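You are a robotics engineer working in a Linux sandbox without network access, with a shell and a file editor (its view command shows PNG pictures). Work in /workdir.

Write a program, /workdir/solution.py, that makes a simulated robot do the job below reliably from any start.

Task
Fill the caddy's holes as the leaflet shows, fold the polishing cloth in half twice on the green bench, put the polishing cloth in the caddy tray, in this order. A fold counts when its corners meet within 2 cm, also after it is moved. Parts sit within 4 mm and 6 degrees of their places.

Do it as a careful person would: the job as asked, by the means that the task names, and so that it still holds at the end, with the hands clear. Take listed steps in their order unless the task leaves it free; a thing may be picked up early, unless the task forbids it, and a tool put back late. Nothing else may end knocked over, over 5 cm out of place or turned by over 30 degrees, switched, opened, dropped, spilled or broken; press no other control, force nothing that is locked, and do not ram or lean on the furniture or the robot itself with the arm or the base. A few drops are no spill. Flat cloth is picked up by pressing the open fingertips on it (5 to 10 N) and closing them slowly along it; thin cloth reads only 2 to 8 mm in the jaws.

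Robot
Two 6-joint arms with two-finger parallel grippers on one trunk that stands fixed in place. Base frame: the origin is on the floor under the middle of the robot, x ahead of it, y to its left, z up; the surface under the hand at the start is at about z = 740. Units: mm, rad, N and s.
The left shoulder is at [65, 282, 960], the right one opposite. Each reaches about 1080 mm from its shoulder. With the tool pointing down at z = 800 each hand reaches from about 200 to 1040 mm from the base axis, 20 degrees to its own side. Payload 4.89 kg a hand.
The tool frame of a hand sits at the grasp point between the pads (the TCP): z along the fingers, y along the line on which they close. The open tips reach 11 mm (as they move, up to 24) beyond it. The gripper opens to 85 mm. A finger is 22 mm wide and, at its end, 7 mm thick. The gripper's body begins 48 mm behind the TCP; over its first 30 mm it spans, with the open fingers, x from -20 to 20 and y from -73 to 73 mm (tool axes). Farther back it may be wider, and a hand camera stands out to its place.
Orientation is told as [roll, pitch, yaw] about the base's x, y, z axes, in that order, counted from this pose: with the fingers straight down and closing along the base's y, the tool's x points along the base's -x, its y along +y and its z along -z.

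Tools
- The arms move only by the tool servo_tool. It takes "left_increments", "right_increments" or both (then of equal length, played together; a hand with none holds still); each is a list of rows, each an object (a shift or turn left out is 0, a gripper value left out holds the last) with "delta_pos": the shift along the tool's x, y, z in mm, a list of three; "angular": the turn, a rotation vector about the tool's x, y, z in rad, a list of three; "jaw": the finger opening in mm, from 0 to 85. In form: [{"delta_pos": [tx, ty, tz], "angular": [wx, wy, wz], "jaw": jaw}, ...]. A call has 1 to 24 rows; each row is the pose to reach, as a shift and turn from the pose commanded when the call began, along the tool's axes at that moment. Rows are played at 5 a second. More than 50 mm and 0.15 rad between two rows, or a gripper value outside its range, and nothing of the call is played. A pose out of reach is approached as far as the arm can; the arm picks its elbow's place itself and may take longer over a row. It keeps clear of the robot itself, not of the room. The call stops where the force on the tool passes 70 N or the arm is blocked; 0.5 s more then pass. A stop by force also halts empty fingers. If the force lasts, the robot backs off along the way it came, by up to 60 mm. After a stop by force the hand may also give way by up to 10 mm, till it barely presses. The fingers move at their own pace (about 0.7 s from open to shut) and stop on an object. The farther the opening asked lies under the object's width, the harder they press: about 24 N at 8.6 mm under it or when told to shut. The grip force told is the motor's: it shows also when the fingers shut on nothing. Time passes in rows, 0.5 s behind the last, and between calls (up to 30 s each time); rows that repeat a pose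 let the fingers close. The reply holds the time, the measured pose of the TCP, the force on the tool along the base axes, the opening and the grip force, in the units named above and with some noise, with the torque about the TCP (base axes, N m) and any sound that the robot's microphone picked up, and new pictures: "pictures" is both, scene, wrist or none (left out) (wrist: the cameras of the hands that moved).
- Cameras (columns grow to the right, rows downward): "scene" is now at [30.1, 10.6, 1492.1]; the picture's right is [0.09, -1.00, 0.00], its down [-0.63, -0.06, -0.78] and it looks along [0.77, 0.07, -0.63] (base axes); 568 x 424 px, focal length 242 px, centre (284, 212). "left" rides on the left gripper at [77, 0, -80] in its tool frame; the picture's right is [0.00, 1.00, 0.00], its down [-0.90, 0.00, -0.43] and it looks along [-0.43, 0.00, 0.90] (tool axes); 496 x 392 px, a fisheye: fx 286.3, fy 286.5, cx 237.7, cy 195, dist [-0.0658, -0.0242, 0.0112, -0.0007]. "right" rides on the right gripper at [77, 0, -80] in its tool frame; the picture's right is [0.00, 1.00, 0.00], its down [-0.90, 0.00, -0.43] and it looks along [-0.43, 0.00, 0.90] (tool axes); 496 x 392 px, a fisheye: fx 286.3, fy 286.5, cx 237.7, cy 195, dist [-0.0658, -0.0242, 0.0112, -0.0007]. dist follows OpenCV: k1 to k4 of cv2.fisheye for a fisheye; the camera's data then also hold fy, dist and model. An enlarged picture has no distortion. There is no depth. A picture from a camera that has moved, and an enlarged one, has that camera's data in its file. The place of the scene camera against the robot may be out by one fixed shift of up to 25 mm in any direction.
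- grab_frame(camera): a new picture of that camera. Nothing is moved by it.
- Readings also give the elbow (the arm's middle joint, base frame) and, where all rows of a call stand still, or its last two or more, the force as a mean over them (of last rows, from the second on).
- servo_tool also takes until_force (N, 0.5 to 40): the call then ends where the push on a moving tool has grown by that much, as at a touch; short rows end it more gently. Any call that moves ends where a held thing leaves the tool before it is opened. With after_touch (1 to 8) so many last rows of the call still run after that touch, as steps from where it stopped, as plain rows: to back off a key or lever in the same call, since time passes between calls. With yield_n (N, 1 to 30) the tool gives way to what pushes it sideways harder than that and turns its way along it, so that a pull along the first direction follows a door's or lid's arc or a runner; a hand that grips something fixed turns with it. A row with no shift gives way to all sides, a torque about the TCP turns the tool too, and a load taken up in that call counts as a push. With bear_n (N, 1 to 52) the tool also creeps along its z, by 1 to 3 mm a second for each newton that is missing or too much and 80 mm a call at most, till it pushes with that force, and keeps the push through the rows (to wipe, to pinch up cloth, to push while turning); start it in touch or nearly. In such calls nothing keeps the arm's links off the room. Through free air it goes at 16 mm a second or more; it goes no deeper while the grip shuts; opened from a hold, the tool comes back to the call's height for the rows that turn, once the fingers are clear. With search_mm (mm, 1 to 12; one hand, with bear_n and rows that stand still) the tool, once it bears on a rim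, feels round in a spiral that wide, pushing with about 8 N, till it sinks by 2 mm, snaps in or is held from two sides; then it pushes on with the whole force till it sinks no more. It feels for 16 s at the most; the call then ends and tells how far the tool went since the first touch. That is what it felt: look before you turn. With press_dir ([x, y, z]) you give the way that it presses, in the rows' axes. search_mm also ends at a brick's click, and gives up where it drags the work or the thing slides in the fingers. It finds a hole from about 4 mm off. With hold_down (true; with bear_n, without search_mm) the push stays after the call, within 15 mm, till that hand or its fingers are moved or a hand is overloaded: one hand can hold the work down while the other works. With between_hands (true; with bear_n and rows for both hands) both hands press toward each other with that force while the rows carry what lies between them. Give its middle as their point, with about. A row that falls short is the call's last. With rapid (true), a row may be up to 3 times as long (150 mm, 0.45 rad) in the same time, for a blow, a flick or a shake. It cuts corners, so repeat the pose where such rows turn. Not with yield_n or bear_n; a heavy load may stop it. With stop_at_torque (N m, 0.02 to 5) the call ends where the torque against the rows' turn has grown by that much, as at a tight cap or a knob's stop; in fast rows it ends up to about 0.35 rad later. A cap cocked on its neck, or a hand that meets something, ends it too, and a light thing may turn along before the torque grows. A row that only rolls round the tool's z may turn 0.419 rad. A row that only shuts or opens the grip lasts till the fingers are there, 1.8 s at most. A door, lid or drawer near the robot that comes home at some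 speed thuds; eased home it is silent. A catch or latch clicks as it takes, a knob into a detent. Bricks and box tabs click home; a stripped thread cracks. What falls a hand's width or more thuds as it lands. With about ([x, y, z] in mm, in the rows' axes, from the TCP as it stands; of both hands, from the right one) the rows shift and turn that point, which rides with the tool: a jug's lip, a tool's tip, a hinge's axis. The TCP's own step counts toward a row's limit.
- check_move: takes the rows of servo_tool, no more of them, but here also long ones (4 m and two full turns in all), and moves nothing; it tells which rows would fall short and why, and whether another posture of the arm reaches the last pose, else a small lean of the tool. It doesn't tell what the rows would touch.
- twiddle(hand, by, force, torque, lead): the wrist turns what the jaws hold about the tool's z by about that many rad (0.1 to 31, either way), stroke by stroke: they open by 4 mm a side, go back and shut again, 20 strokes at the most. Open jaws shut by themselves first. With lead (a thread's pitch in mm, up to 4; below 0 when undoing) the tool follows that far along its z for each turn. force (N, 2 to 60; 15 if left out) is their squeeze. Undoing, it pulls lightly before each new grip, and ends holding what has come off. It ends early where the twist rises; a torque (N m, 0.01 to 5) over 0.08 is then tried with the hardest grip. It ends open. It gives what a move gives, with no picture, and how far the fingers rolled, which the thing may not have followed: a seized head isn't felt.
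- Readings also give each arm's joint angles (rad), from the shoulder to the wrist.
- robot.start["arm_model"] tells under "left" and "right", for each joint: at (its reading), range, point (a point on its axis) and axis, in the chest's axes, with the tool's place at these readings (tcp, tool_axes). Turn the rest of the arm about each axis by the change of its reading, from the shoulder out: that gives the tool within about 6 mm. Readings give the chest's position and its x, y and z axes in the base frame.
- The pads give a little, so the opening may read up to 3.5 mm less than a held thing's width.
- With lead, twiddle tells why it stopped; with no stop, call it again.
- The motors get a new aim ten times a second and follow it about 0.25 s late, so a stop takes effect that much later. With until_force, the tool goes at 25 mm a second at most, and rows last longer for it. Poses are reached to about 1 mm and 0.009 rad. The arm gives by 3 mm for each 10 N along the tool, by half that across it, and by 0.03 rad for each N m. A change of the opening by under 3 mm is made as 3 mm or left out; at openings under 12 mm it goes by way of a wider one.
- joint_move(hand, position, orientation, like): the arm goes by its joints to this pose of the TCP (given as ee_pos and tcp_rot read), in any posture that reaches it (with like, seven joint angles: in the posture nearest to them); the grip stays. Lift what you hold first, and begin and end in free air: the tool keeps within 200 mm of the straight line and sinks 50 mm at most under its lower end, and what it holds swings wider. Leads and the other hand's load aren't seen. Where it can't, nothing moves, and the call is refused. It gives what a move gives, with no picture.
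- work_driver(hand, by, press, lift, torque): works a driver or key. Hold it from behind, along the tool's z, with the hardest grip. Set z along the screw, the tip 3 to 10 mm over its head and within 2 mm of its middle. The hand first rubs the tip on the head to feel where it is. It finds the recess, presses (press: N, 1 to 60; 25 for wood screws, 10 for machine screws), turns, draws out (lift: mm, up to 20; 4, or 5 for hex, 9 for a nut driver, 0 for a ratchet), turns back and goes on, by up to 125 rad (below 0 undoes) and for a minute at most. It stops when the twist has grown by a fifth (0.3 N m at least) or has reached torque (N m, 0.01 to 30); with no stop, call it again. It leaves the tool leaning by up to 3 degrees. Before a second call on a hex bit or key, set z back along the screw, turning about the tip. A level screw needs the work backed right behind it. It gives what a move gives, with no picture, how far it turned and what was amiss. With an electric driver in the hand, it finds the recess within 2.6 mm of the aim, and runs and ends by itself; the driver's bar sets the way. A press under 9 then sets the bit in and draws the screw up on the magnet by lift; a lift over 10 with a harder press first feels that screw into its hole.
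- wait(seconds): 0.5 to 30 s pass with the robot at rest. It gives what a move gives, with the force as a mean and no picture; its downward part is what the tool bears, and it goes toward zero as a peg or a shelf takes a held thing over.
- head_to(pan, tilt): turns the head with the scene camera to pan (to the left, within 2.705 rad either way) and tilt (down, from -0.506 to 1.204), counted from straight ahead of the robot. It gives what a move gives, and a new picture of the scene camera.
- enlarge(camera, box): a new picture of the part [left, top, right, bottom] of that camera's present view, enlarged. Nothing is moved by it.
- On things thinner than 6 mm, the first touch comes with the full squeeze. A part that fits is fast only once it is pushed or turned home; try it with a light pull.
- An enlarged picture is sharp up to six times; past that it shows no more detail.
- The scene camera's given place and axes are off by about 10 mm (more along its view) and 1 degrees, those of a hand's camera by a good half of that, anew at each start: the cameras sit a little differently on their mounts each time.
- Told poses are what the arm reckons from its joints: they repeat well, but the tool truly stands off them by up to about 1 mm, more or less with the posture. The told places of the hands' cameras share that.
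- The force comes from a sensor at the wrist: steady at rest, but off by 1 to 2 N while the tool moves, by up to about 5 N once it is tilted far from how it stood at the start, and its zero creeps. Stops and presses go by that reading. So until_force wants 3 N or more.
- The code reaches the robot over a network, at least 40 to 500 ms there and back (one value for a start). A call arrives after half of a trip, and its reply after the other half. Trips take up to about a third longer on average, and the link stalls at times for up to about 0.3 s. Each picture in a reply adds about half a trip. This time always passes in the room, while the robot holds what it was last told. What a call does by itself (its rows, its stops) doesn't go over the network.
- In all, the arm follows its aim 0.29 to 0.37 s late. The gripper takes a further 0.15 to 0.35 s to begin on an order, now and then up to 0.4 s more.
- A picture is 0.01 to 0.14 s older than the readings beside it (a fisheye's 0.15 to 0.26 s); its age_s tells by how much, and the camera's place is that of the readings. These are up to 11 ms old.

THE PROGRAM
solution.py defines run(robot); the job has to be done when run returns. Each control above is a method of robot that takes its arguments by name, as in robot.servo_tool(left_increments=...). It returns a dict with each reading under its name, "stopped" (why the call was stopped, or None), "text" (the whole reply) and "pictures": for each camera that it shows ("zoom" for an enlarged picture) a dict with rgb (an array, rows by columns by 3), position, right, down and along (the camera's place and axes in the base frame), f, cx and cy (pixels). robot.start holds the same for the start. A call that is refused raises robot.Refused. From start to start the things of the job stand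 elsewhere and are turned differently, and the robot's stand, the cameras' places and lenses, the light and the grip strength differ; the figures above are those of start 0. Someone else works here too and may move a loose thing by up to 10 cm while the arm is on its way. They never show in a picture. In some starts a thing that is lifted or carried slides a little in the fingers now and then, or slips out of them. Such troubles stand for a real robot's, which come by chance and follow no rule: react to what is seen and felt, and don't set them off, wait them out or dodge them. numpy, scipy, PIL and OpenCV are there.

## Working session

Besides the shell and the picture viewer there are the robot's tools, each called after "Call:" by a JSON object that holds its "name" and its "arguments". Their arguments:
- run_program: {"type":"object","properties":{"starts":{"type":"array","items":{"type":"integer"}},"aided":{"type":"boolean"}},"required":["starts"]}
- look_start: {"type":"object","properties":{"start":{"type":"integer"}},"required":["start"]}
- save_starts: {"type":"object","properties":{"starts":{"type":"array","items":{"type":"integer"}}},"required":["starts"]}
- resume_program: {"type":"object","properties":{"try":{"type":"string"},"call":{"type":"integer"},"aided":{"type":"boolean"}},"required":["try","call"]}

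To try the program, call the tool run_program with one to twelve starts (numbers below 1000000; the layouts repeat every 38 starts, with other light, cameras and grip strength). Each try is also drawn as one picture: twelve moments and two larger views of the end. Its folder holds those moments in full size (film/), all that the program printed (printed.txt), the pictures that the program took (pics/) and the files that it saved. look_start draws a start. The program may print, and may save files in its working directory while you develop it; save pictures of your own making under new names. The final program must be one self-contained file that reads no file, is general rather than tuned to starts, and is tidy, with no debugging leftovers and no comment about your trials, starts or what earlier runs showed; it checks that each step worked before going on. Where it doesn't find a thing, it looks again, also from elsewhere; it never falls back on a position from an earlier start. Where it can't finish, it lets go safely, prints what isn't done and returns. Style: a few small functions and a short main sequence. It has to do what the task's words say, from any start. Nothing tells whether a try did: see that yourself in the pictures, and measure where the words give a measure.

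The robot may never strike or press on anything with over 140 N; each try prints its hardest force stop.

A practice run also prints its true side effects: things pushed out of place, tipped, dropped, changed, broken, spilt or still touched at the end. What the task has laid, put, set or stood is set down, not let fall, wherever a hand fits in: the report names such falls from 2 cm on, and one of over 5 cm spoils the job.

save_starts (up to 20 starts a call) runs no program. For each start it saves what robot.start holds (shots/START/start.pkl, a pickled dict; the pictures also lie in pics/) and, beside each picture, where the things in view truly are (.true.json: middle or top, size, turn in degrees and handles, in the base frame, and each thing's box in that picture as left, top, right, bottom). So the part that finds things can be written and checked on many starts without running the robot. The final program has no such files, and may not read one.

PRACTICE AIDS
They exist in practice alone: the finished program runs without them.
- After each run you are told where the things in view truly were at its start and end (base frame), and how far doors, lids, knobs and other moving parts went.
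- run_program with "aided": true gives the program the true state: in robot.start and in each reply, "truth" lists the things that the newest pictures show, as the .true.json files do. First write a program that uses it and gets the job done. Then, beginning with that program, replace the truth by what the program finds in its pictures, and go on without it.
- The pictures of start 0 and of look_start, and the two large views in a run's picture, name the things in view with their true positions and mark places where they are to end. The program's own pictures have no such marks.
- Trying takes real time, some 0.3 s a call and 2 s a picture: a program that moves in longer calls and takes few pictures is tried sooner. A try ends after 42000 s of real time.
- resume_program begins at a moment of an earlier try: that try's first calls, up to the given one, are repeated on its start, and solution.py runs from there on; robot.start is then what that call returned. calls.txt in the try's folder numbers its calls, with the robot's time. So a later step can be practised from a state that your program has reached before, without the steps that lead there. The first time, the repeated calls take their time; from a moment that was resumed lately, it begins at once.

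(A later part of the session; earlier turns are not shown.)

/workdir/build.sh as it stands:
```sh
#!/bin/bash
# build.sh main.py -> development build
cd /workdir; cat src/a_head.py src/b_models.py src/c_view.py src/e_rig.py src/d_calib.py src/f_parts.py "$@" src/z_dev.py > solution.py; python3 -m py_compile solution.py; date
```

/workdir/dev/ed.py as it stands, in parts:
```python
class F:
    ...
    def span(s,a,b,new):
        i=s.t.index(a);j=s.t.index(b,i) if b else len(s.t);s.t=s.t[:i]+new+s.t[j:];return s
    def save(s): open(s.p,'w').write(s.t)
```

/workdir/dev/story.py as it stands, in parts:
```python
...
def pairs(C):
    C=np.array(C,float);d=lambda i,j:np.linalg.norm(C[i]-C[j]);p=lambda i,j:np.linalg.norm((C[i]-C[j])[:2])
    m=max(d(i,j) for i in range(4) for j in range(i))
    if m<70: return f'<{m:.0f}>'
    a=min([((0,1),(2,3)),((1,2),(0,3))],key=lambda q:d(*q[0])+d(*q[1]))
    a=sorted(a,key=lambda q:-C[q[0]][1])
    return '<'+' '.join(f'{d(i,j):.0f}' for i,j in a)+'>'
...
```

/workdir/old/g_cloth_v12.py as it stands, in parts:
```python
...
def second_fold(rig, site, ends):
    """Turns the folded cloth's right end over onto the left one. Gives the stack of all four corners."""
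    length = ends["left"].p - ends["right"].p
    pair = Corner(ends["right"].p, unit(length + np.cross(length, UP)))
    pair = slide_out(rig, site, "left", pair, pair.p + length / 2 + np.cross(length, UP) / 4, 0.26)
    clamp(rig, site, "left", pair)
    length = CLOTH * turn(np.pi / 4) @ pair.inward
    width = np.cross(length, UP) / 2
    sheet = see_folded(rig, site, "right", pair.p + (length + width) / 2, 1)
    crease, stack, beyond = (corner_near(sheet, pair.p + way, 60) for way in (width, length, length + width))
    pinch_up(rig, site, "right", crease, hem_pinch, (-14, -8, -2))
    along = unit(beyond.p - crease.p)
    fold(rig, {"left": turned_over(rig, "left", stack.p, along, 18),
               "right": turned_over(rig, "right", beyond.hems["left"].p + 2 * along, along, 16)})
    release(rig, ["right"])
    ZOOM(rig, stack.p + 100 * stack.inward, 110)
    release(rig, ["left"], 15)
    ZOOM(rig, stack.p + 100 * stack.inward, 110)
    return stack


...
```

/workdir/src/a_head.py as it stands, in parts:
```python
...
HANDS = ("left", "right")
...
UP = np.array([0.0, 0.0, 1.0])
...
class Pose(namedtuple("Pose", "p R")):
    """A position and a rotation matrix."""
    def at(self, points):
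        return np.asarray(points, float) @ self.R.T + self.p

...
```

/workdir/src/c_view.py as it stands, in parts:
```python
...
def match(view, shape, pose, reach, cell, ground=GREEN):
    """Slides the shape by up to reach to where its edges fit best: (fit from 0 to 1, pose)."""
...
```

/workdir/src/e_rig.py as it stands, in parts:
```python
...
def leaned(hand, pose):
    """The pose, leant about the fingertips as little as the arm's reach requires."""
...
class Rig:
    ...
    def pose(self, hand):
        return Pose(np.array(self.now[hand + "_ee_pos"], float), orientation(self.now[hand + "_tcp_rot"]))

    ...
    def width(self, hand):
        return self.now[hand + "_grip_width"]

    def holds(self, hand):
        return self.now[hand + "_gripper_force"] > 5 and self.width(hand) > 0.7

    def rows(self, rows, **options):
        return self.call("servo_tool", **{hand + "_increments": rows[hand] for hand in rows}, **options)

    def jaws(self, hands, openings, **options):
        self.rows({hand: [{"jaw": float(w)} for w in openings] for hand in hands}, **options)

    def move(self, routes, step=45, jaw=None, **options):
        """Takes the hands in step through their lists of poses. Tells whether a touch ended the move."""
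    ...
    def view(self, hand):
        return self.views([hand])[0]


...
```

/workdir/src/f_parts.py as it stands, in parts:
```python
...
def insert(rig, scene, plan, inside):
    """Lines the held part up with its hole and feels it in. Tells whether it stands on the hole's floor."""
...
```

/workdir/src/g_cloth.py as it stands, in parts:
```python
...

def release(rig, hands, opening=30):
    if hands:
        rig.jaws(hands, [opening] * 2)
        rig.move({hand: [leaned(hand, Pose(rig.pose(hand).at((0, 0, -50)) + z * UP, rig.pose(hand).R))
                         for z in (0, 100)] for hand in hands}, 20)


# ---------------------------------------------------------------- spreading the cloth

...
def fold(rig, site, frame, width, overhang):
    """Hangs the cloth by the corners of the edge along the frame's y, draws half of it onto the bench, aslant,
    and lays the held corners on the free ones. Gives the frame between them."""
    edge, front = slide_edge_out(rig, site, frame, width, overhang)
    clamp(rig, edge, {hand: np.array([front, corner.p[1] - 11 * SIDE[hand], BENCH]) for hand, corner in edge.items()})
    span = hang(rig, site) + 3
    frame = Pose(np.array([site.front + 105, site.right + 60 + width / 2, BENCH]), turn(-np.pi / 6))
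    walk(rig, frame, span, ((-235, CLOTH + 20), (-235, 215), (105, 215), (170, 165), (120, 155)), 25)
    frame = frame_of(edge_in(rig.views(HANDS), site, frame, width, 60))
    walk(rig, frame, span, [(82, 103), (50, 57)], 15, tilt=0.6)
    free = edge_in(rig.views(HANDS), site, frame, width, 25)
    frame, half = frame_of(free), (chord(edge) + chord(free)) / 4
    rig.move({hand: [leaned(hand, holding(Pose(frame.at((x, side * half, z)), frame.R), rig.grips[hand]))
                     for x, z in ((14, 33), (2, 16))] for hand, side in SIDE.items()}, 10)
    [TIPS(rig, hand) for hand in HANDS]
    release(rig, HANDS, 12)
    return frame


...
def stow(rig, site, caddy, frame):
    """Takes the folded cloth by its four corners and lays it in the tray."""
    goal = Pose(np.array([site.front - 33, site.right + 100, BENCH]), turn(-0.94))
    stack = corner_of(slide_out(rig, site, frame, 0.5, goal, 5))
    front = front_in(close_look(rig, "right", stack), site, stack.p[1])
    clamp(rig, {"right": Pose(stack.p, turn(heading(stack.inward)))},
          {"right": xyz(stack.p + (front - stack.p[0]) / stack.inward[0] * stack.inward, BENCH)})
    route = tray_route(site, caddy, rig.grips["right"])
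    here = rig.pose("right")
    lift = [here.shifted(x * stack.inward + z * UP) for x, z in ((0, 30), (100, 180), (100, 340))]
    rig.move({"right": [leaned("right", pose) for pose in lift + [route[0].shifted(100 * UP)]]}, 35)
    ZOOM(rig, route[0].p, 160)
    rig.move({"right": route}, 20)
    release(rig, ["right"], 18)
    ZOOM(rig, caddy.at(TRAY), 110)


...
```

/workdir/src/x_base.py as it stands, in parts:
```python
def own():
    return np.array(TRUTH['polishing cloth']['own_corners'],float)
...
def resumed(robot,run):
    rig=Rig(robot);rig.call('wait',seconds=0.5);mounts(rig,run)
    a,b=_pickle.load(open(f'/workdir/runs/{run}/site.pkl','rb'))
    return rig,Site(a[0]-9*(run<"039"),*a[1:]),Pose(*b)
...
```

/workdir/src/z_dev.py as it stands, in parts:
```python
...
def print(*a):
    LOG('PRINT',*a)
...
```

View /workdir/view/a.png

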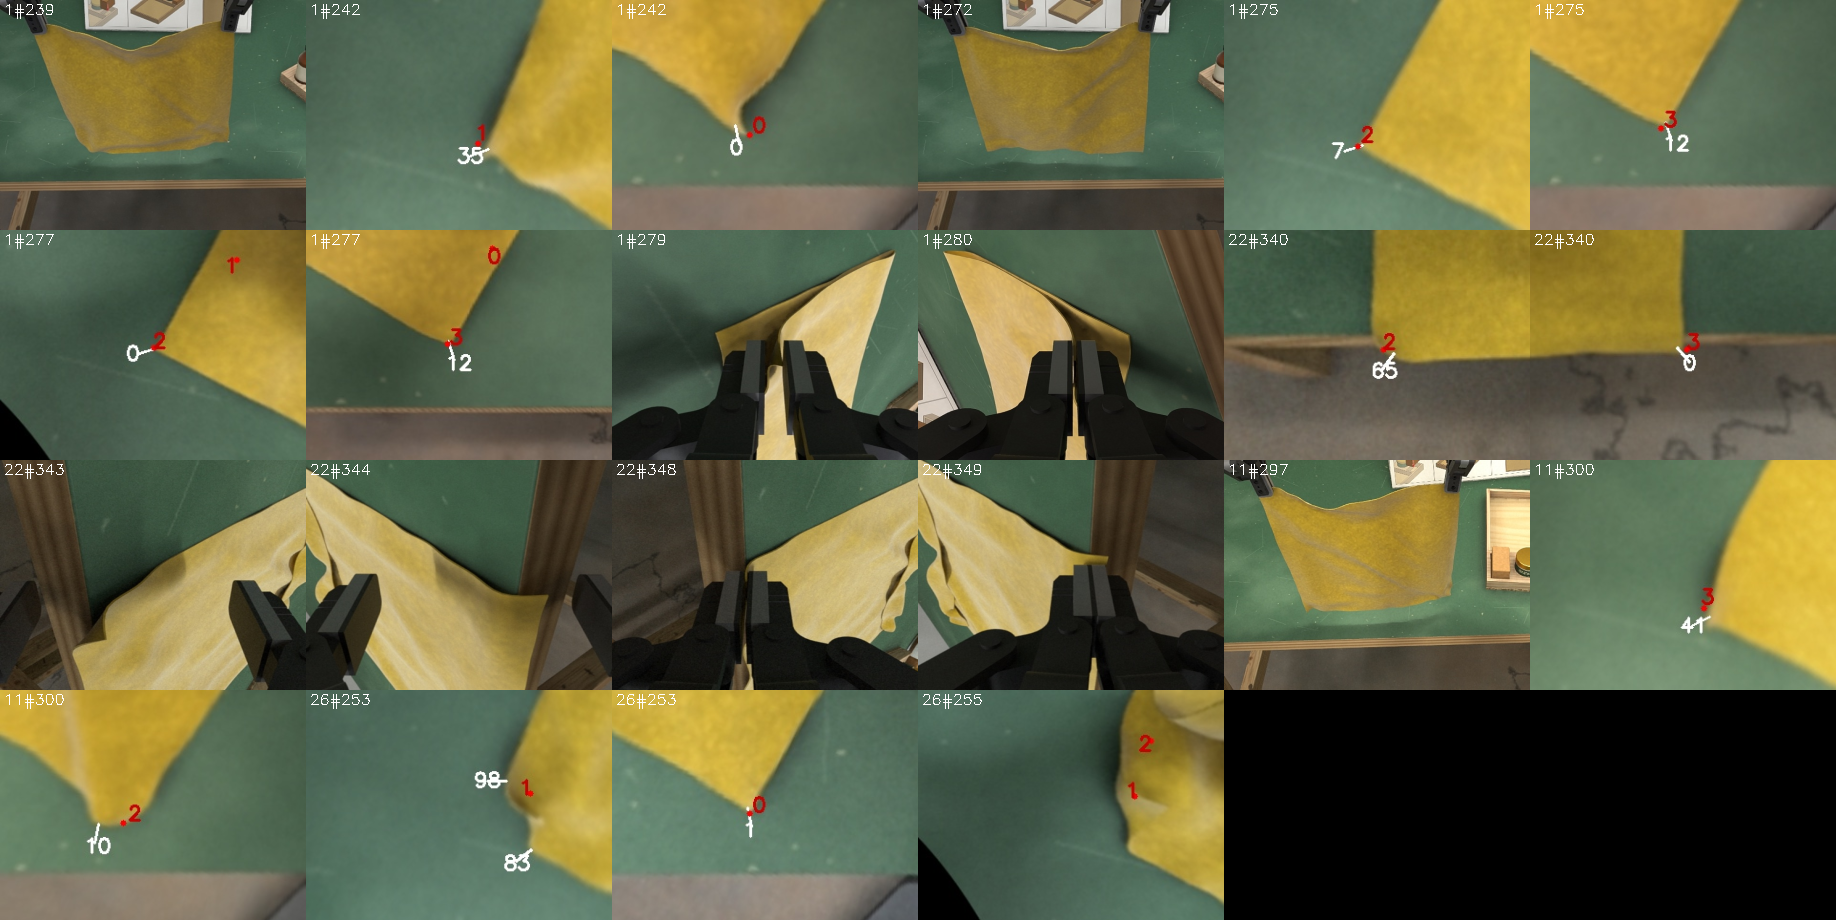

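```bash
cd /workdir && python3 - <<'E'
import glob,re
n1=n2=0
for f in sorted(glob.glob('runs/0[3-7]*_start*/log.txt')):
    L=open(f).read().split('\n');cl=False;ent=''
    for i,l in enumerate(L):
        if l.startswith(('SITE','SHEET')): cl=True
        if l.startswith('ENTER'):
            ent=l;n1+='lay_by_one' in l;n2+='lay_by_two' in l
        if cl and 'left the tool' in l and 'w0.0' in l: print(f[5:-8],ent,re.sub(r'F\[.*?\]|t=\S+','',l)[:150])
print(n1,n2)
E
cat dev/story.py; cat src/x_base.py
```

```text
049_start6    #49 servo  L24 [532.4 320.7 1083.9] [-48   9  70]  w0.0 g28 R24 [393.7 66.2 1078.5] [52  0 87]  w2.0 g35  stopped in row 6 (left hand): the held thi
050_start2    #363 servo  L24 [547.8 152.5 1008.7] [  52    0 -170]  w2.3 g21 R24 [635.7 146.8 1006.9] [ 0 -2 45]  w0.0 g16  left hand out of reach, approached as
050_start4    #291 servo  L24 [474.4 347.2 1042.3] [  0   0 -75]  w1.3 g32 R24 [340.9 117.1 1041.3] [ 0  1 15]  w0.0 g26  stopped in row 14 (right hand): the held
050_start4    #355 servo  L3 [873.6 183.4 771.7] [  0   0 -45]  w0.0 g3 R3 [874.2 -84.3 770.0] [ 0  0 45]  w1.6 g32  stopped in row 3 (left hand): the held thing 
058_start0    #75 servo  R2 [572.9 3.2 768.5] [  0   0 144]  w0.0 g17  stopped in row 2 (right hand): the held thing left the tool; the commanded pose is now the 
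059_start0    #17 servo  R2 [670.2 -58.7 766.4] [ 0  0 87]  w0.0 g14  stopped in row 2 (right hand): the held thing left the tool; the commanded pose is now the m
060_start0    #54 servo  R2 [597.0 5.1 767.9] [  0   0 154]  w0.0 g20  stopped in row 2 (right hand): the held thing left the tool; the commanded pose is now the 
061_start22 ENTER pinch_up right tip_pinch   #123 servo  R6 [679.8 169.9 872.8] [  0   0 -35]  w0.0 g0  stopped in row 3 (right hand): the held thing left the tool; the commanded pose is now th
061_start24 ENTER pinch_up right tip_pinch   #151 servo  R2 [573.7 85.9 767.2] [ 0  0 -4]  w0.0 g31  stopped in row 2 (right hand): the held thing left the tool; the commanded pose is now the m
061_start26 ENTER pinch_up right tip_pinch   #120 servo  R2 [604.8 91.9 766.0] [ 0  0 -8]  w0.0 g18  stopped in row 2 (right hand): the held thing left the tool; the commanded pose is now the m
061_start5 ENTER pinch_up right tip_pinch   #135 servo  R6 [634.1 92.8 872.8] [ 0  0 -7]  w0.0 g6  stopped in row 3 (right hand): the held thing left the tool; the commanded pose is now the me
063_start31 ENTER pinch_up right tip_pinch   #152 servo  R6 [734.3 105.9 872.5] [ 0  0 -6]  w0.0 g0  stopped in row 3 (right hand): the held thing left the tool; the commanded pose is now the m
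063_start36 ENTER pinch_up left tip_pinch   #153 servo  L2 [609.3 104.6 767.1] [  0   0 -11]  w0.0 g23  stopped in row 2 (left hand): the held thing left the tool; the commanded pose is now th
063_start36 ENTER pinch_up right hem_pinch   #250 servo  R2 [598.4 -38.2 767.3] [  0   1 149]  w0.0 g12  stopped in row 2 (right hand): the held thing left the tool; the commanded pose is now t
066_start0 ENTER pinch_up left tip_pinch   #94 servo  L2 [634.4 112.5 767.4] [ 0  0 -7]  w0.0 g19  stopped in row 2 (left hand): the held thing left the tool; the commanded pose is now the me
066_start0 ENTER pinch_up right hem_pinch   #151 servo  L24 [519.6 290.4 1075.5] [   0    0 -105]  w2.0 g24 R24 [459.5 68.1 1076.1] [ 0  0 75]  w0.0 g19  stopped in row 6 (right hand): the hel
067_start1 ENTER pinch_up right tip_pinch   #196 servo  R6 [637.0 68.3 871.9] [ 0  0 -4]  w0.0 g2  stopped in row 3 (right hand): the held thing left the tool; the commanded pose is now the me
067_start6 ENTER pinch_up right hem_pinch   #185 servo  R8 [644.4 -25.4 844.5] [ 0  0 74]  w0.0 g28  stopped in row 3 (right hand): the held thing left the tool; the commanded pose is now the 
067_start9 ENTER lay_by_one left   #452 servo  L24 [638.9 -32.2 1174.1] [  0   0 -90]  w0.0 g24  stopped in row 24 (left hand): the held thing left the tool; the commanded pose is now
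079_start22 ENTER pinch_up right tip_pinch   #289 servo  R2 [601.8 88.1 767.2] [ 0  0 -3]  w0.0 g28  stopped in row 2 (right hand): the held thing left the tool; the commanded pose is now the m
079_start4 ENTER lay_by_one left   #459 servo  L24 [538.1 -37.3 1075.4] [  0   0 -30]  w0.0 g0  stopped in row 16 (left hand): the held thing left the tool; the commanded pose is now 
150 386
# story.py RUN [starts]: the cloth's story in few words
import sys,glob,re,ast,numpy as np
def pairs(C):
    C=np.array(C,float);d=lambda i,j:np.linalg.norm(C[i]-C[j]);p=lambda i,j:np.linalg.norm((C[i]-C[j])[:2])
    m=max(d(i,j) for i in range(4) for j in range(i))
    if m<70: return f'<{m:.0f}>'
    a=min([((0,1),(2,3)),((1,2),(0,3))],key=lambda q:d(*q[0])+d(*q[1]))
    a=sorted(a,key=lambda q:-C[q[0]][1])
    return '<'+' '.join(f'{d(i,j):.0f}' for i,j in a)+'>'
for f in sorted(glob.glob(f'/workdir/runs/{sys.argv[1]}_start*/log.txt'),key=lambda f:int(f.split('start')[1].split('/')[0])):
    st=f.split('start')[1].split('/')[0]
    if sys.argv[2:] and st not in sys.argv[2:]: continue
    out=[];C=None;n=0;free=0;wait=0
    for l in open(f):
        if m:=re.match(r'  #(\d+) ',l): n=int(m[1])
        if 'TRUE polishing cloth' in l: C=ast.literal_eval(l[l.index('[['):l.index(']]')+2])
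        if l.startswith('SITE'): out.append(f'\n   SITE#{n}({l.split()[1][:3]},{float(l.split()[2]):.0f})')
        if l.startswith('SHEET'): out.append('s'+l.split()[1].lstrip('0'))
        w=l.split()
        if l.startswith('ENTER pinch_up'): style=w[3][0]
        if "'bear_n': 7" in l:
            h=re.search(r' ([LR])\d+ \[([^\]]*)\]',l);P=np.array(h[2].split(),float);wd=float(re.search(r' w([\d.]+)',l)[1])
            d=np.linalg.norm(np.array(C)[:,:2]-P[:2],axis=1) if C else np.array([99])
            out.append((h[1] if style=='h' else h[1].lower())+(str(d.argmin()) if d.min()<(60 if style=='h' else 24) else '?')+('x' if wd<0.7 else f'w{wd:.0f}' if wd>2.4 else ''))
        if l.startswith('NEAT'): out.append('n({:.0f},{:.0f},{:.0f})'.format(*map(float,w[1:])))
        if l.startswith('FRONT'): out.append('c')
        if l.startswith('SPAN'): out.append('sp'+w[1][:3])
        if l.startswith('ENTER lay_by_one'): out.append('one')
        if l.startswith('ENTER fold'): out.append(f'F#{n}')
        if l.startswith('EXIT') and w[1] in('fold','stow','slide_out'): out.append({'fo':'fold','se':'fold2','st':'stow','sl':'slide'}[w[1][:2]]+(pairs(C) if C else ''))
        if l.startswith('OBLONG'): ob='ob('+','.join(x[1:] if x[0]=='0' else x for x in (w[1],w[2],w[4]))+')'
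        if 'neatly folded' in l: out.append(ob)

        if l.startswith('STOWED'): out.append(f'STOWED#{n}:'+l.split()[1][:3])
        if l.startswith(('PRINT','CRASH','REFUSED')): out.append(f'[#{n} '+l.strip().replace('PRINT ','').replace('Trying again: ','')[:42]+']')
        if 'out of reach,' in l: out.append(f'(reach#{n})')
        if 'thud' in l: out.append(f'(thud#{n})')
    print(st+':',*out)
def own():
    return np.array(TRUTH['polishing cloth']['own_corners'],float)
def inward(C,k):
    return unit((unit(C[(k+1)%4]-C[k])+unit(C[k-1]-C[k]))*(1,1,0))
def hz(rig,h,P,half):
    c=rig.view(h);P=np.array(P,float);u,v=c.pixels(P);r=half*c.picture['f']/norm(P-c.eye)
    im=rig.call('enlarge',camera=h,box=[int(max(0,u-r*1.33)),int(max(0,v-r)),int(min(496,u+r*1.33)),int(min(392,v+r))])['pictures']['zoom']['rgb']
    cv2.imwrite(f'my_{rig.robot.n:04d}h.jpg',im[...,::-1])
def hv(rig,hs=HANDS):
    for h,v in zip(hs,rig.views(hs)): cv2.imwrite(f'my_{rig.robot.n:04d}{h[0]}.jpg',v.rgb[110:380,60:420,::-1])
def tr(f,*a,**k):
    try: return f(*a,**k)
    except Trouble as t: LOG('TROUBLE',t)
def mounts(rig,run):
    rig.mounts=_pickle.load(open(f'/workdir/runs/{run}/mounts.pkl','rb'))
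def resumed(robot,run):
    rig=Rig(robot);rig.call('wait',seconds=0.5);mounts(rig,run)
    a,b=_pickle.load(open(f'/workdir/runs/{run}/site.pkl','rb'))
    return rig,Site(a[0]-9*(run<"039"),*a[1:]),Pose(*b)
def knowing(caddy):
    return {CADDY.name:caddy,**{p.name:hole(p,caddy) for p in PARTS}}
def tipzoom(rig,h):
    im=rig.call('enlarge',camera=h,box=[158,150,318,270])['pictures']['zoom']['rgb']
    cv2.imwrite(f'my_{rig.robot.n:04d}h.jpg',im[...,::-1])
def scrape(rig,hand,point,inward,depth=22,opening=40,tilt=0.0,bear=7,pics=False):
    s=min((1,-1),key=lambda s:twist(hand,tool(point,heading(inward)-s*np.pi/2)))
    pose=tool(xyz(point+(depth-opening/2)*inward,BENCH+6+tips(opening)),heading(inward)-s*np.pi/2)
    pose=spun(pose,tilt,np.cross(inward,UP),(0,0,tips(opening)))
    rig.move({hand:[pose.shifted(30*UP)]},20,jaw=opening)
    rig.move({hand:[pose]},5,until_force=6)
    rig.rows({hand:[{}]*5},bear_n=bear)
    for ws in ([np.arange(opening-4,11,-4.),[8,4,0,0,0,0]] if pics else [list(np.arange(opening-4,3,-4.))+[0]*4]):
        w0=rig.width(hand)
        rig.rows({hand:[{'jaw':float(w),'delta_pos':((w0-w)/2*inward@pose.R).tolist()} for w in ws]},bear_n=bear)
        if pics: tipzoom(rig,hand)
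```

```bash
cd /workdir && cat > dev/obl.py <<'E'
import sys,glob,re,ast,numpy as np
sys.argv=[sys.argv[0],'zzz']+sys.argv[1:];exec(open('/workdir/dev/story.py').read().split('for f in sorted')[0])
R={'strip':[],'quarter':[],'tray':[]}
for f in sorted(glob.glob(f'/workdir/runs/{sys.argv[2]}_*/log.txt')):
    C=None;tray=False;n=0
    for l in open(f):
        if m:=re.match(r'  #(\d+) ',l): n=int(m[1])
        if 'TRUE polishing cloth' in l: C=ast.literal_eval(l[l.index('[['):l.index(']]')+2])
        if l.startswith('EXIT stow'): tray=True
        if l.startswith('SITE'): tray=False
        if l.startswith('OBLONG') and C:
            w=list(map(float,l.split()[1:]));p=pairs(C);e=max(map(int,re.findall(r'\d+',p)))
            R['tray' if tray else 'strip' if w[1]>0.8 else 'quarter'].append((e,f"{p}{w[-2]:.0f}x{w[-1]:.0f}/{w[3]:.2f}"+(f"({f.split('/')[-2].replace('_start','.')}#{n})" if e>14 else '')))
for k,v in R.items(): print(k,*[s for e,s in sorted(v)])
E
python3 dev/obl.py '07*'; cat src/c_view.py | sed -n 1,135p
```

```text
strip <2 4>152x303/0.97 <2 4>153x303/0.96 <2 4>153x306/0.95 <1 5>152x302/0.97 <5 4>153x303/0.96 <5 5>152x300/0.97 <6 3>152x303/0.96 <6 3>152x305/0.95 <6 4>152x302/0.96 <6 4>153x300/0.97 <7 4>139x301/0.90 <9 8>152x303/0.97 <1 10>153x303/0.95 <10 10>135x305/0.91 <10 6>154x305/0.96 <10 7>155x301/0.96 <10 9>151x304/0.97 <7 10>140x300/0.91 <1 11>153x299/0.96 <11 10>152x302/0.95 <12 10>152x304/0.95 <15 12>151x300/0.97(074.17#70) <15 13>152x305/0.95(074.17#63) <16 1>152x302/0.97(079.26#314) <16 2>152x304/0.97(079.26#307) <13 18>131x304/0.91(070.19#225) <15 18>127x299/0.93(070.19#239) <15 18>127x299/0.94(070.19#232) <15 18>151x300/0.95(074.17#84) <20 8>146x305/0.91(070.18#201) <20 9>145x301/0.93(070.18#187) <21 9>141x305/0.94(070.18#180) <16 23>125x304/0.90(070.19#253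) <26 10>149x303/0.94(070.0#207) <26 13>147x305/0.94(070.0#200) <27 21>153x305/0.93(070.0#221) <29 15>151x300/0.97(077.17#57) <29 15>152x301/0.97(077.17#50) <14 73>123x299/0.91(070.18#349)
quarter <6>155x151/0.98 <8>152x150/0.97 <15>155x155/0.97(077.17#90) <15>155x155/0.98(077.17#95) <21>155x153/0.96(077.17#102) <26>159x167/0.88(070.0#240) <27>153x163/0.96(079.3#343) <29>153x161/0.97(079.3#350) <33>150x149/0.88(070.19#272) <33>154x144/0.94(070.5#283) <34>155x145/0.94(070.5#275) <34>156x145/0.94(070.5#270) <34>157x161/0.89(070.18#227) <34>157x162/0.89(070.18#232) <38>156x161/0.90(070.18#239) <268 127>542x136/0.74(079.1#288)
tray <8>151x156/0.95 <17>157x155/0.96(077.17#122) <19 6>155x295/0.72(079.3#371) <35>149x158/0.91(070.5#306) <39>170x153/0.87(070.18#262)
# ---------------------------------------------------------------- pictures

class View:
    """A picture and its camera, whose pose is corrected by a shift and a turn of its mount."""

    def __init__(self, picture, mount=np.zeros(6)):
        self.picture, self.rgb = picture, picture["rgb"]
        told = np.array([picture["right"], picture["down"], picture["along"]])
        self.eye = picture["position"] + mount[:3] @ told
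        self.axes = turn(1.0, mount[3:]) @ told

    def pixels(self, points):
        x, y, z = np.moveaxis((points - self.eye) @ self.axes.T, -1, 0)
        lens = self.picture
        if lens.get("model") == "fisheye":
            r = np.hypot(x, y) + 1e-9
            angle = np.arctan2(r, z)
            scale = angle * np.polyval([*lens["dist"][::-1], 1], angle ** 2) / r
        else:
            scale = 1 / np.maximum(z, 1.0)
        return np.stack([lens["cx"] + lens["f"] * x * scale,
                         lens["cy"] + lens.get("fy", lens["f"]) * y * scale], -1)

    def plan(self, centre, cells, cell, image=None):
        """The picture cast onto the level plane around centre; rows run along x, columns along y."""
        image = self.rgb if image is None else image
        coarser = cell * self.picture["f"] / norm(centre - self.eye)
        if coarser > 1.3:
            image = cv2.GaussianBlur(image, None, 0.4 * coarser)
        x, y = np.mgrid[-cells:cells + 1, -cells:cells + 1] * cell
        where = self.pixels(centre + np.dstack([x, y, 0 * x])).astype(np.float32)
        return cv2.remap(image, where, None, cv2.INTER_LINEAR)

    def cast(self, points, z):
        """Where the lines of sight through the points meet the level z."""
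        rays = points - self.eye
        return self.eye + rays * (z - self.eye[2]) / np.minimum(rays[..., 2:], -1.0)


def draw(view, shape, pose, centre, cell, ground):
    """What View.plan would show around centre if the shape stood at this pose."""
    pieces = [(pose.at(points), colour) for points, colour in shape]
    solids = [(points, colour) for points, colour in pieces if np.ptp(points[:, 2]) > 1 and len(points) > 4]
    foot = solids[0][0][:, 2].min()
    tops = [(points, colour) for points, colour in pieces if np.ptp(points[:, 2]) < 1 and points[0, 2] > foot + 1]
    if (view.eye - centre) @ pose.R[:, 2] < 0:
        solids.reverse()
    pieces = [(view.cast(points, centre[2]) - centre, colour) for points, colour in solids + tops]
    cells = int(min(max(np.abs(points).max() for points, _ in pieces) / cell, 400)) + 6
    size = 2 * cells + 1
    image = np.full((3 * size, 3 * size, 3), ground, np.uint8)
    for points, colour in pieces:
        corners = np.round(((points[:, 1::-1] / cell + cells) * 3 + 1) * 16).astype(np.int32)
        cv2.fillConvexPoly(image, cv2.convexHull(corners), colour, shift=4)
    return cv2.resize(image, (size, size), interpolation=cv2.INTER_AREA)


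def edges(image):
    """Colour gradients, about 1 long at any clear edge whatever the light."""
    level = cv2.GaussianBlur(np.log(image.astype(np.float32) + 15), None, 1.0)
    level -= 0.6 * level.mean(2, keepdims=True)
    slopes = [cv2.Sobel(level, -1, i, 1 - i, scale=0.125) for i in (0, 1)]
    size = np.sqrt((slopes[0] ** 2 + slopes[1] ** 2).sum(2, keepdims=True) + 0.04 ** 2)
    return [slope / size for slope in slopes]


def summit(before, best, after):
    """The offset of a parabola's top from the middle one of three values."""
    return np.clip(0.5 * (after - before) / max(2 * best - before - after, 1e-6), -1, 1)


def match(view, shape, pose, reach, cell, ground=GREEN):
    """Slides the shape by up to reach to where its edges fit best: (fit from 0 to 1, pose)."""
    centre = pose.at(np.mean([points.mean(0) for points, _ in shape], 0) * UP)
    model = edges(draw(view, shape, pose, centre, cell, ground))
    steps = int(reach / cell) + 1
    seen = edges(view.plan(centre, len(model[0]) // 2 + steps, cell))
    shown = view.plan(centre, len(model[0]) // 2, cell, np.ones(view.rgb.shape[:2], np.float32))
    weight = np.square(model).sum((0, 3))
    fit = sum(cv2.matchTemplate(a, b, cv2.TM_CCORR) for a, b in zip(seen, model))
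    fit /= max((weight * shown).sum(), 0.6 * weight.sum())
    i, j = np.add(np.unravel_index(fit[1:-1, 1:-1].argmax(), (2 * steps - 1,) * 2), 1)
    best = np.array([i + summit(*fit[i - 1:i + 2, j]), j + summit(*fit[i, j - 1:j + 2])])
    return float(fit[i, j]), pose.shifted(xyz((best - steps) * cell))


def best_fit(fits):
    return max(fits, key=lambda fit: fit[0])


def spun(pose, angle, axis=UP, pivot=(0, 0, 0)):
    """The pose turned about one of its own points."""
    R = turn(angle, axis) @ pose.R
    return Pose(pose.at(pivot) - R @ pivot, R)


STANDING = Pose(np.zeros(3), np.eye(3))


def upright(pose):
    return pose.R[2, 2] > 0.9


def refine(view, thing, pose, cells, ground=GREEN):
    """Fits place and turn on ever finer grids: (fit, pose)."""
    points = np.vstack([points for points, _ in thing.shape])
    middle = (0, 0, points[:, 2].max() / 2)
    for cell in cells:
        if thing.period or not upright(pose):
            step = 1.5 * cell / norm(points - middle, axis=1).max()
            fits = [match(view, thing.shape, spun(pose, k * step, UP, middle), 4 * cell, cell, ground)
                    for k in range(-2, 3)]
            k = 1 + int(np.argmax([fit for fit, _ in fits[1:-1]]))
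            rest = summit(*[fit for fit, _ in fits[k - 1:k + 2]])
            pose = spun(fits[k][1], rest * step, UP, middle)
        fit, pose = match(view, thing.shape, pose, 4 * cell, cell, ground)
    return fit, pose


def search(view, thing, centre, reach, stances=(STANDING,)):
    """The best fit of a thing that rests on the bench within reach of centre: (fit, pose)."""
    cell, tile, step = (7, 300, 6) if thing is CADDY else (3, 130, 15)
    count = round(reach / tile)
    fits = []
    for i, j in itertools.product(range(-count, count + 1), repeat=2):
        spot = xyz(centre, BENCH) + (i * tile, j * tile, 0)
        for stance in stances:
            period = thing.period if upright(stance) else thing.period or 2 * np.pi
            for yaw in np.arange(0, period + 1e-6, np.radians(step)):
                pose = Pose(spot + turn(yaw) @ stance.p, turn(yaw) @ stance.R)
                fits.append(match(view, thing.shape, pose, tile / 2 + cell, cell))
    fits.sort(key=lambda fit: -fit[0])
    return best_fit(refine(view, thing, pose, (cell, cell / 2)) for _, pose in fits[:6])
```

```bash
cd /workdir && cat src/f_parts.py
```

```text
# ---------------------------------------------------------------- surveying the bench

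MAP, MAP_CELLS, MAP_CELL = np.array([800.0, 0.0, BENCH]), 140, 5.0
MAP_POINTS = MAP + np.dstack([*np.mgrid[-MAP_CELLS:MAP_CELLS + 1, -MAP_CELLS:MAP_CELLS + 1],
                              np.zeros((2 * MAP_CELLS + 1,) * 2)]) * MAP_CELL
LOOKOUTS = ((720, 220, 1200), (800, 150, 1060), (760, 430, 1100), (600, 160, 1080))
FOUND = 0.62  # the least fit of a thing that is really there

Scene = namedtuple("Scene", "places bare cloth")


def colours(plan, least=0.32):
    """Masks of the bare bench and of yellow. The bench's own colour is the reference for both."""
    red, green, blue = np.moveaxis(np.log(cv2.GaussianBlur(plan, None, 0.7) + np.float32(8)), 2, 0)
    lit = plan.max(2) > 45
    greenness, yellowness = green - red, green - blue
    bench = lit & (greenness > np.percentile(greenness[lit], 92) - 0.12)
    greenness, yellowness = (c - np.median(c[bench]) for c in (greenness, yellowness))
    return lit & (greenness > -0.17) & (np.abs(yellowness) < 0.2), lit & (yellowness > least) & (greenness < -0.2)


def tidy(mask, size):
    """The mask without gaps and specks under this size."""
    kernel = np.ones((size, size), np.uint8)
    closed = cv2.morphologyEx(mask.astype(np.uint8), cv2.MORPH_CLOSE, kernel)
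    return cv2.morphologyEx(closed, cv2.MORPH_OPEN, kernel)


def hole(part, caddy):
    return Pose(caddy.at((part.hole, RACK, FLOOR)), caddy.R)


def fallen_stances(part):
    """The ways in which a part may lie on its side, with its middle over the origin."""
    size = np.vstack([points for points, _ in part.shape]).max(0)
    stances = [Pose(np.array([-size[2] / 2, 0, size[0]]), turn(np.pi / 2, (0, 1, 0))),
               Pose(np.array([0, size[2] / 2, size[1]]), turn(np.pi / 2, (1, 0, 0)))]
    return stances if part.period else stances[:1]


def find(views, thing, last):
    """A thing's pose on the bench, or None. It is first sought where it was last seen."""
    def attempts():
        if last is not None:
            yield best_fit(refine(view, thing, last, (3, 1.5)) for view in views)
        yield best_fit(search(view, thing, view.eye + (150, 0, 0), 260) for view in views)
        if thing is not CADDY:
            yield best_fit(search(view, thing, view.eye + (150, 0, 0), 260, fallen_stances(thing))
                           for view in views)

    fit, pose = next((attempt for attempt in attempts() if attempt[0] > FOUND), (0, None))
    if pose and fit < 0.92 and thing.period == np.pi:  # a block looks much alike on each of its faces
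        middle = pose.at(thing.shape[0][0].mean(0))
        pose = best_fit(search(view, thing, middle, 0, [STANDING, *fallen_stances(thing)]) for view in views)[1]
    return pose


def locate(views, part, caddy, last):
    """A part's pose in its hole or on the bench, or None. If it was felt to go in, a poorer sight will do."""
    place = hole(part, caddy)
    showing = [(np.maximum(points, (-np.inf, -np.inf, RIM - FLOOR)), colour) for points, colour in part.shape]
    fit, pose = best_fit(match(view, showing, place, 12, 1.5, ground) for view in views for ground in (WOOD, GREEN))
    fit *= norm(pose.p - place.p) < 7
    if fit > 0.45 and last is not None and norm(last.p - place.p) < 15:
        return place
    pose = find(views, part, last)
    return place if fit > 0.58 and (pose is None or norm(pose.p - place.p) < 15) else pose


def survey(rig, known, wanted):
    """Looks over the bench, from further places if need be, till the caddy and the wanted parts are found."""
    places, masks = {}, []
    for x, y, z in LOOKOUTS:
        rig.move({hand: [tool((x, side * y, z))] for hand, side in SIDE.items()}, jaw=85)
        views = rig.views(HANDS)
        masks += [colours(view.plan(MAP, MAP_CELLS, MAP_CELL)) for view in views]
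        if not (caddy := places.get(CADDY.name) or find(views, CADDY, known.get(CADDY.name))):
            continue
        places[CADDY.name] = caddy
        for part in PARTS:
            if pose := places.get(part.name) or locate(views, part, caddy, known.get(part.name)):
                places[part.name] = pose
        if all(part.name in places for part in wanted):
            known.update(places)
            bare, yellow = np.any(masks, 0)
            return Scene(places, tidy(bare, 3), tidy(yellow & ~bare, 3))
    raise Trouble("not found: " + ", ".join(t.name for t in (CADDY, *wanted) if t.name not in places))


def is_seated(scene, part):
    return norm(scene.places[part.name].p - hole(part, scene.places[CADDY.name]).p) < 1


# ---------------------------------------------------------------- planning a part's move

Grasp = namedtuple("Grasp", "pose width cost")  # the pose is the hand's, in the part's frame
Plan = namedtuple("Plan", "cost hand grasp source target")


def skin(thing):
    """Points all over a thing."""
    if thing is CADDY:
        return np.array([(x, y, RIM) for x in range(-110, 111, 10) for y in range(-150, 151, 10)
                         if abs(x) > 100 or not -145 < y < 65])
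    rims = [np.split(points, 2) if np.ptp(points[:, 2]) else (points, np.roll(points, 1, 0))
            for points, _ in thing.shape]
    return np.vstack([np.linspace(a, b, 4)[:, ::len(a) // 12 or 1].reshape(-1, 3) for a, b in rims])


def obstacles(scene, but=None):
    """Points on the cloth, the caddy and the parts."""
    heap = MAP_POINTS[::3, ::3][scene.cloth[::3, ::3] > 0] + 30 * UP
    if but is not None:
        heap = heap[norm(heap - scene.places[but.name].p, axis=1) > 60]
    return np.vstack([heap] + [scene.places[thing.name].at(skin(thing)) for thing in (CADDY, *PARTS)
                               if thing is not but and thing.name in scene.places])


def grasps(part, pose):
    """Ways to hold a part: leaning helps the reach, and lets a fallen part be stood up."""
    sides = [(0, part.width)] + ([(np.pi / 2, 36)] if part.period else [])
    leans = (0, -4, 4, -10, 10, -20, 20, -30, 30, -40, 40) if upright(pose) else (-45, 45, -60, 60, -35, 35)
    for (yaw, width), lean in itertools.product(sides, leans):
        for back in (0,) if upright(pose) else (0, 8, 17):
            hand = tool((0, 0, part.grip * (1 if upright(pose) else 0.75)), yaw, np.radians(lean))
            yield Grasp(Pose(hand.at((0, 0, -back)), hand.R), width, abs(lean) / 4 + back / 2)


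def best_stance(hand, part, pose, grasp, jaw, points):
    """Of a part's like-looking poses, the one at which this grasp suits the arm best: (cost, pose)."""
    options = [(np.inf, pose)]
    for angle in np.arange(0, 2 * np.pi, part.period or (np.pi / 12 if upright(pose) else np.pi)):
        stance = Pose(pose.p, pose.R @ turn(angle))
        held = joined(stance, grasp.pose)
        if held.R[2, 2] < -0.45 and abs(held.R[2, 1]) < 0.1 and reaches(hand, held.shifted(70 * UP)):
            centres, radii = body(hand, held, jaw)
            gap = min(clearance(hand, held, jaw, points), 4 * (centres[:, 2] - radii - BENCH).min())
            options.append((2 * twist(hand, held) ** 2 + max(14 - gap, 0) + 20 * max(1 - gap, 0), stance))
    return min(options, key=lambda option: option[0])


def relay_spot(scene, part):
    """A bare place that both hands reach, where a part can be stood and taken up afresh."""
    own = norm(MAP_POINTS - scene.places[part.name].p, axis=2) < 45
    room = cv2.distanceTransform(scene.bare | own, cv2.DIST_L2, 5) * MAP_CELL
    far = np.hypot(MAP_POINTS[..., 0] - 60, np.abs(MAP_POINTS[..., 1]) + 420)
    merit = np.minimum(room, 85) - 0.5 * np.maximum(far - 870, 0) - 0.02 * np.abs(far - 800)
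    return MAP_POINTS[np.unravel_index(merit.argmax(), merit.shape)]


def plan_move(scene, part, target, into_hole):
    """The cheapest way for either hand to take the part to the target."""
    points, source, plans = obstacles(scene, part), scene.places[part.name], []
    for hand, grasp in itertools.product(HANDS, grasps(part, source)):
        if into_hole and (grasp.width != part.width or grasp.cost > 5):
            continue
        take, start = best_stance(hand, part, source, grasp, min(grasp.width + 24, 85), points)
        put, end = best_stance(hand, part, target, grasp, grasp.width + 10, points) if take < np.inf else (0, None)
        plans.append(Plan(take + put + grasp.cost, hand, grasp, start, end))
    return min(plans, key=lambda plan: plan.cost, default=Plan(np.inf, *[None] * 4))


# ---------------------------------------------------------------- moving a part

def highest(hand, pose, z):
    """The pose raised towards z, as far as the arm reaches."""
    while pose.p[2] < z and reaches(hand, pose.shifted(5 * UP)):
        pose = pose.shifted(5 * UP)
    return pose


def sight(rig, hand, part, pose):
    """The part's pose from close by."""
    fit, pose = refine(rig.view(hand), part, pose, (3, 1))
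    if fit < 0.45:
        raise Trouble(f"the {part.name} is not where it was")
    return pose


def pick(rig, part, plan):
    """Closes the hand on the part and gives the part's pose in the hand's frame."""
    hand, grasp = plan.hand, plan.grasp
    approach(rig, {hand: highest(hand, joined(plan.source, grasp.pose), BENCH + 155)})
    pose = sight(rig, hand, part, plan.source)
    rig.move({hand: [joined(pose, grasp.pose).shifted(65 * UP)]}, jaw=min(grasp.width + 24, 85))
    pose = sight(rig, hand, part, pose)
    held = joined(pose, grasp.pose)
    if rig.move({hand: [held.shifted(60 * UP), held]}, 10, until_force=6):
        raise Trouble(f"the hand met something on its way down to the {part.name}")
    view = rig.view(hand)
    if view.eye[2] > pose.at(skin(part))[:, 2].max() + 25:
        fit, closer = refine(view, part, pose, (1.5, 0.6))
        LOG('closer',fit,closer.p-pose.p)
        pose = closer if fit > 0.45 else pose
        rig.move({hand: [joined(pose, grasp.pose)]})
    rig.jaws([hand], [grasp.width + 8, grasp.width + 3, grasp.width - 2, grasp.width - 12])
    if abs(rig.width(hand) + 1 - grasp.width) > 4:
        raise Trouble(f"the {part.name} is not in the jaws")
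    inside = relative(rig.pose(hand), pose)
    squared = turn(-heading((inside.R @ grasp.pose.R)[:, 0])) if part.period else np.eye(3)
    return Pose(inside.p * (1, 0, 1), squared @ inside.R)  # the jaws centre it and square it up


def holding(target, inside):
    """The hand's pose that puts a held part at the target."""
    R = target.R @ inside.R.T
    return Pose(target.p - R @ inside.p, R)


def carry(rig, scene, part, plan, inside, goal):
    """Takes the held part over to the goal, no higher than what is in the way requires."""
    hand, points = plan.hand, obstacles(scene, part)
    start, end = rig.pose(hand), holding(goal, inside)
    way = np.linspace(start.p, end.p, 30)
    near = norm(points[:, None, :2] - way[:, :2], axis=2).min(1)
    top = max(points[near < 60, 2].max(initial=BENCH), points[near < 115, 2].max(initial=BENCH) - 60)
    z = max(top + part.grip + 16, end.p[2])
    over = [highest(hand, pose, z) for pose in (start, end)]
    rig.move({hand: [over[0]]}, 20)
    rig.move({hand: [over[1], end]}, 35)
    if abs(rig.width(hand) + 1 - plan.grasp.width) > 4:
        raise Trouble(f"the {part.name} has slipped from the jaws")


def let_go(rig, hand, width):
    rig.jaws([hand], [width + 3, min(width + 12, 85)])
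    rig.move({hand: [highest(hand, rig.pose(hand), BENCH + 165)]}, 25)


def lower(rig, hand, seat):
    """Lowers the held part gently towards its seat. Gives how far short of that it comes to rest."""
    rig.move({hand: [seat.shifted(z * UP) for z in (31, 30)]}, 10)
    rig.move({hand: [seat.shifted(29 * UP)]})
    rig.move({hand: [seat.shifted(-4 * UP)]}, 2, until_force=4)
    LOG('depth',rig.pose(hand).p-seat.p)
    return rig.pose(hand).p[2] - seat.p[2]


def insert(rig, scene, plan, inside):
    """Lines the held part up with its hole and feels it in. Tells whether it stands on the hole's floor."""
    hand, caddy = plan.hand, scene.places[CADDY.name]
    fit, closer = refine(rig.view(hand), CADDY, caddy, (1.2, 0.7))
    LOG('caddy fit',fit,closer.p,np.degrees(heading(closer.R[:,0])))
    if fit < 0.2:
        return False
    for place in (closer, caddy, closer) if fit > 0.45 else (caddy, closer, caddy):
        seat = holding(joined(place, relative(caddy, plan.target)), inside)
        short = lower(rig, hand, seat)
        if short > 2:
            feeling = {"search_mm": 4} if short > 19 else {}
            rig.rows({hand: [{}] * 8}, bear_n=8, press_dir=(-UP @ seat.R).tolist(), **feeling)
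            LOG('searched',rig.pose(hand).p-seat.p)
        if rig.pose(hand).p[2] < seat.p[2] + 8:  # it may have slid in the jaws
            return True
        rig.rise([hand], seat.p[2] + 36 - rig.pose(hand).p[2], 10)
    return False


def move_part(rig, scene, part):
    """Puts the part in its hole or, if no hand can do that in one go, on a place in between.
    Gives its new pose."""
    plan = plan_move(scene, part, hole(part, scene.places[CADDY.name]), True)
    direct = plan.cost < 60
    if not direct:
        spot = relay_spot(scene, part)
        plan = min((plan_move(scene, part, Pose(spot, turn(yaw)), False)
                    for yaw in np.arange(0, part.period + 1e-6, np.pi / 4)), key=lambda plan: plan.cost)
    LOG('plan',part.name,direct,plan.cost,plan.hand,plan.grasp.cost,plan.source.p,plan.target and plan.target.p)
    if plan.cost == np.inf:
        raise Trouble(f"the {part.name} is out of reach")
    inside = pick(rig, part, plan)
    carry(rig, scene, part, plan, inside, plan.target.shifted((36 if direct else 14) * UP))
    if direct and not insert(rig, scene, plan, inside):
        direct, plan = False, plan._replace(target=plan.source)
        carry(rig, scene, part, plan, inside, plan.target.shifted(14 * UP))
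    if not direct:
        rig.move({plan.hand: [holding(plan.target.shifted(-10 * UP), inside)]}, 2, until_force=4)
    let_go(rig, plan.hand, plan.grasp.width)
    return plan.target


def withdraw(rig):
    """Sets down whatever the hands hold and lifts them clear."""
    for hand in HANDS:
        if rig.holds(hand):
            here = rig.pose(hand)
            rig.move({hand: [Pose(xyz(here.p, BENCH + 20), here.R)]}, 4, until_force=4)
        let_go(rig, hand, min(rig.width(hand) + 3, 82))


def fill_caddy(rig, known):
    for _ in range(6 * len(PARTS)):
        scene = survey(rig, known, PARTS)
        left = [part for part in PARTS if not is_seated(scene, part)]
        if not left:
            return scene
        try:
            known[left[0].name] = move_part(rig, scene, left[0])
        except Trouble as trouble:
            print(f"Trying again: {trouble}")
            withdraw(rig)
    raise Trouble(f"the {left[0].name} is not in its hole")
```

```bash
cd /workdir && python3 - <<'E'
import sys;sys.path.insert(0,'dev');from ed import F
f=F('g_cloth.py')
f.span("def release(rig, hands, opening=30):","# ---------------------------------------------------------------- spreading",'''def release(rig, hands, way=(0, 0, -50)):
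    """Opens the jaws while a lower finger stays where it is, and draws them off this way of their own, then up."""
    if hands:
        rig.jaws(hands, [12] * 2)
        rig.rows({hand: [{"jaw": 12 + by, "delta_pos": [0, 0.6 * by * rig.pose(hand).R[2, 1], 0]}
                         for by in (6, 12, 18, 18)] for hand in hands})
        rig.move({hand: [leaned(hand, Pose(rig.pose(hand).at(way) + z * UP, rig.pose(hand).R))
                         for z in (0, 100)] for hand in hands}, 20)


''')
f.rep("release(rig, HANDS, 12)","release(rig, HANDS, (40, 0, -7))")
f.rep('release(rig, ["right"], 18)','release(rig, ["right"])').save()
F('e_rig.py').rep("self.width(hand) > 0.7","self.width(hand) > 0.2").save()
E
grep -n "spreading" -B3 -A3 src/g_cloth.py | head -20
cat > src/x1.py <<'E'
def run(robot):
    rig,site,caddy=resumed(robot,'079_start3')
    release(rig,HANDS,(40,0,-7))
    rig.view('left')
    _b.print(own().round().tolist())
E
./build.sh src/g_cloth.py src/x_base.py src/x1.py
```

```text
328-                         for z in (0, 100)] for hand in hands}, 20)
329-
330-
331:# ---------------------------------------------------------------- spreading the cloth
332-
333-def span_of(poses):
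334-    return norm(poses["left"].at(TIP) - poses["right"].at(TIP))
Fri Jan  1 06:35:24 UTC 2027
```

Call:
{"name": "resume_program", "arguments": {"try": "079_start3", "call": 335, "aided": true}}

```text
start 3: the program ran to its end; ended at 795 s after 5 calls; force stops 0; side effects: none; picture: runs/080_start3/film.png
truly, at the start (base frame, mm): polishing caddy middle [728.0, -328.0, 754.0], turned -149.0 degrees; shellac bottle middle [854.0, 124.0, 798.0], turned 82.0 degrees; oil dropper middle [798.0, -10.0, 791.0], turned -31.0 degrees; beeswax jar middle [727.0, -91.0, 767.0], turned 75.0 degrees; cork block middle [832.0, 266.0, 762.0], turned 55.0 degrees; polishing cloth middle [646.0, 165.0, 756.0], its own corners [[605.0, 254.0, 741.0], [695.0, 188.0, 741.0], [619.0, 59.0, 741.0], [621.0, 78.0, 747.0]], 20% lying open; green bench top [878.0, -20.0, 740.0], turned -90.0 degrees; caddy tray top [709.0, -294.0, 746.0], turned -149.0 degrees
truly, at the end (base frame, mm): polishing caddy middle [729.0, -328.0, 754.0], turned -150.0 degrees; shellac bottle middle [853.0, -382.0, 804.0], turned 38.0 degrees; oil dropper middle [811.0, -406.0, 797.0], turned -30.0 degrees; beeswax jar middle [763.0, -433.0, 773.0], turned 46.0 degrees; cork block middle [713.0, -463.0, 768.0], turned 31.0 degrees; polishing cloth middle [690.0, 16.0, 745.0], its own corners [[675.0, 109.0, 741.0], [671.0, 106.0, 741.0], [674.0, 112.0, 745.0], [664.0, 108.0, 742.0]], 25% lying open; green bench top [878.0, -20.0, 740.0], turned -90.0 degrees; caddy tray top [709.0, -294.0, 746.0], turned -150.0 degrees; leaflet middle [1049.0, 45.0, 873.0], turned -84.0 degrees
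[[675.0, 109.0, 741.0], [671.0, 106.0, 741.0], [674.0, 112.0, 745.0], [664.0, 108.0, 742.0]]
real 21
```

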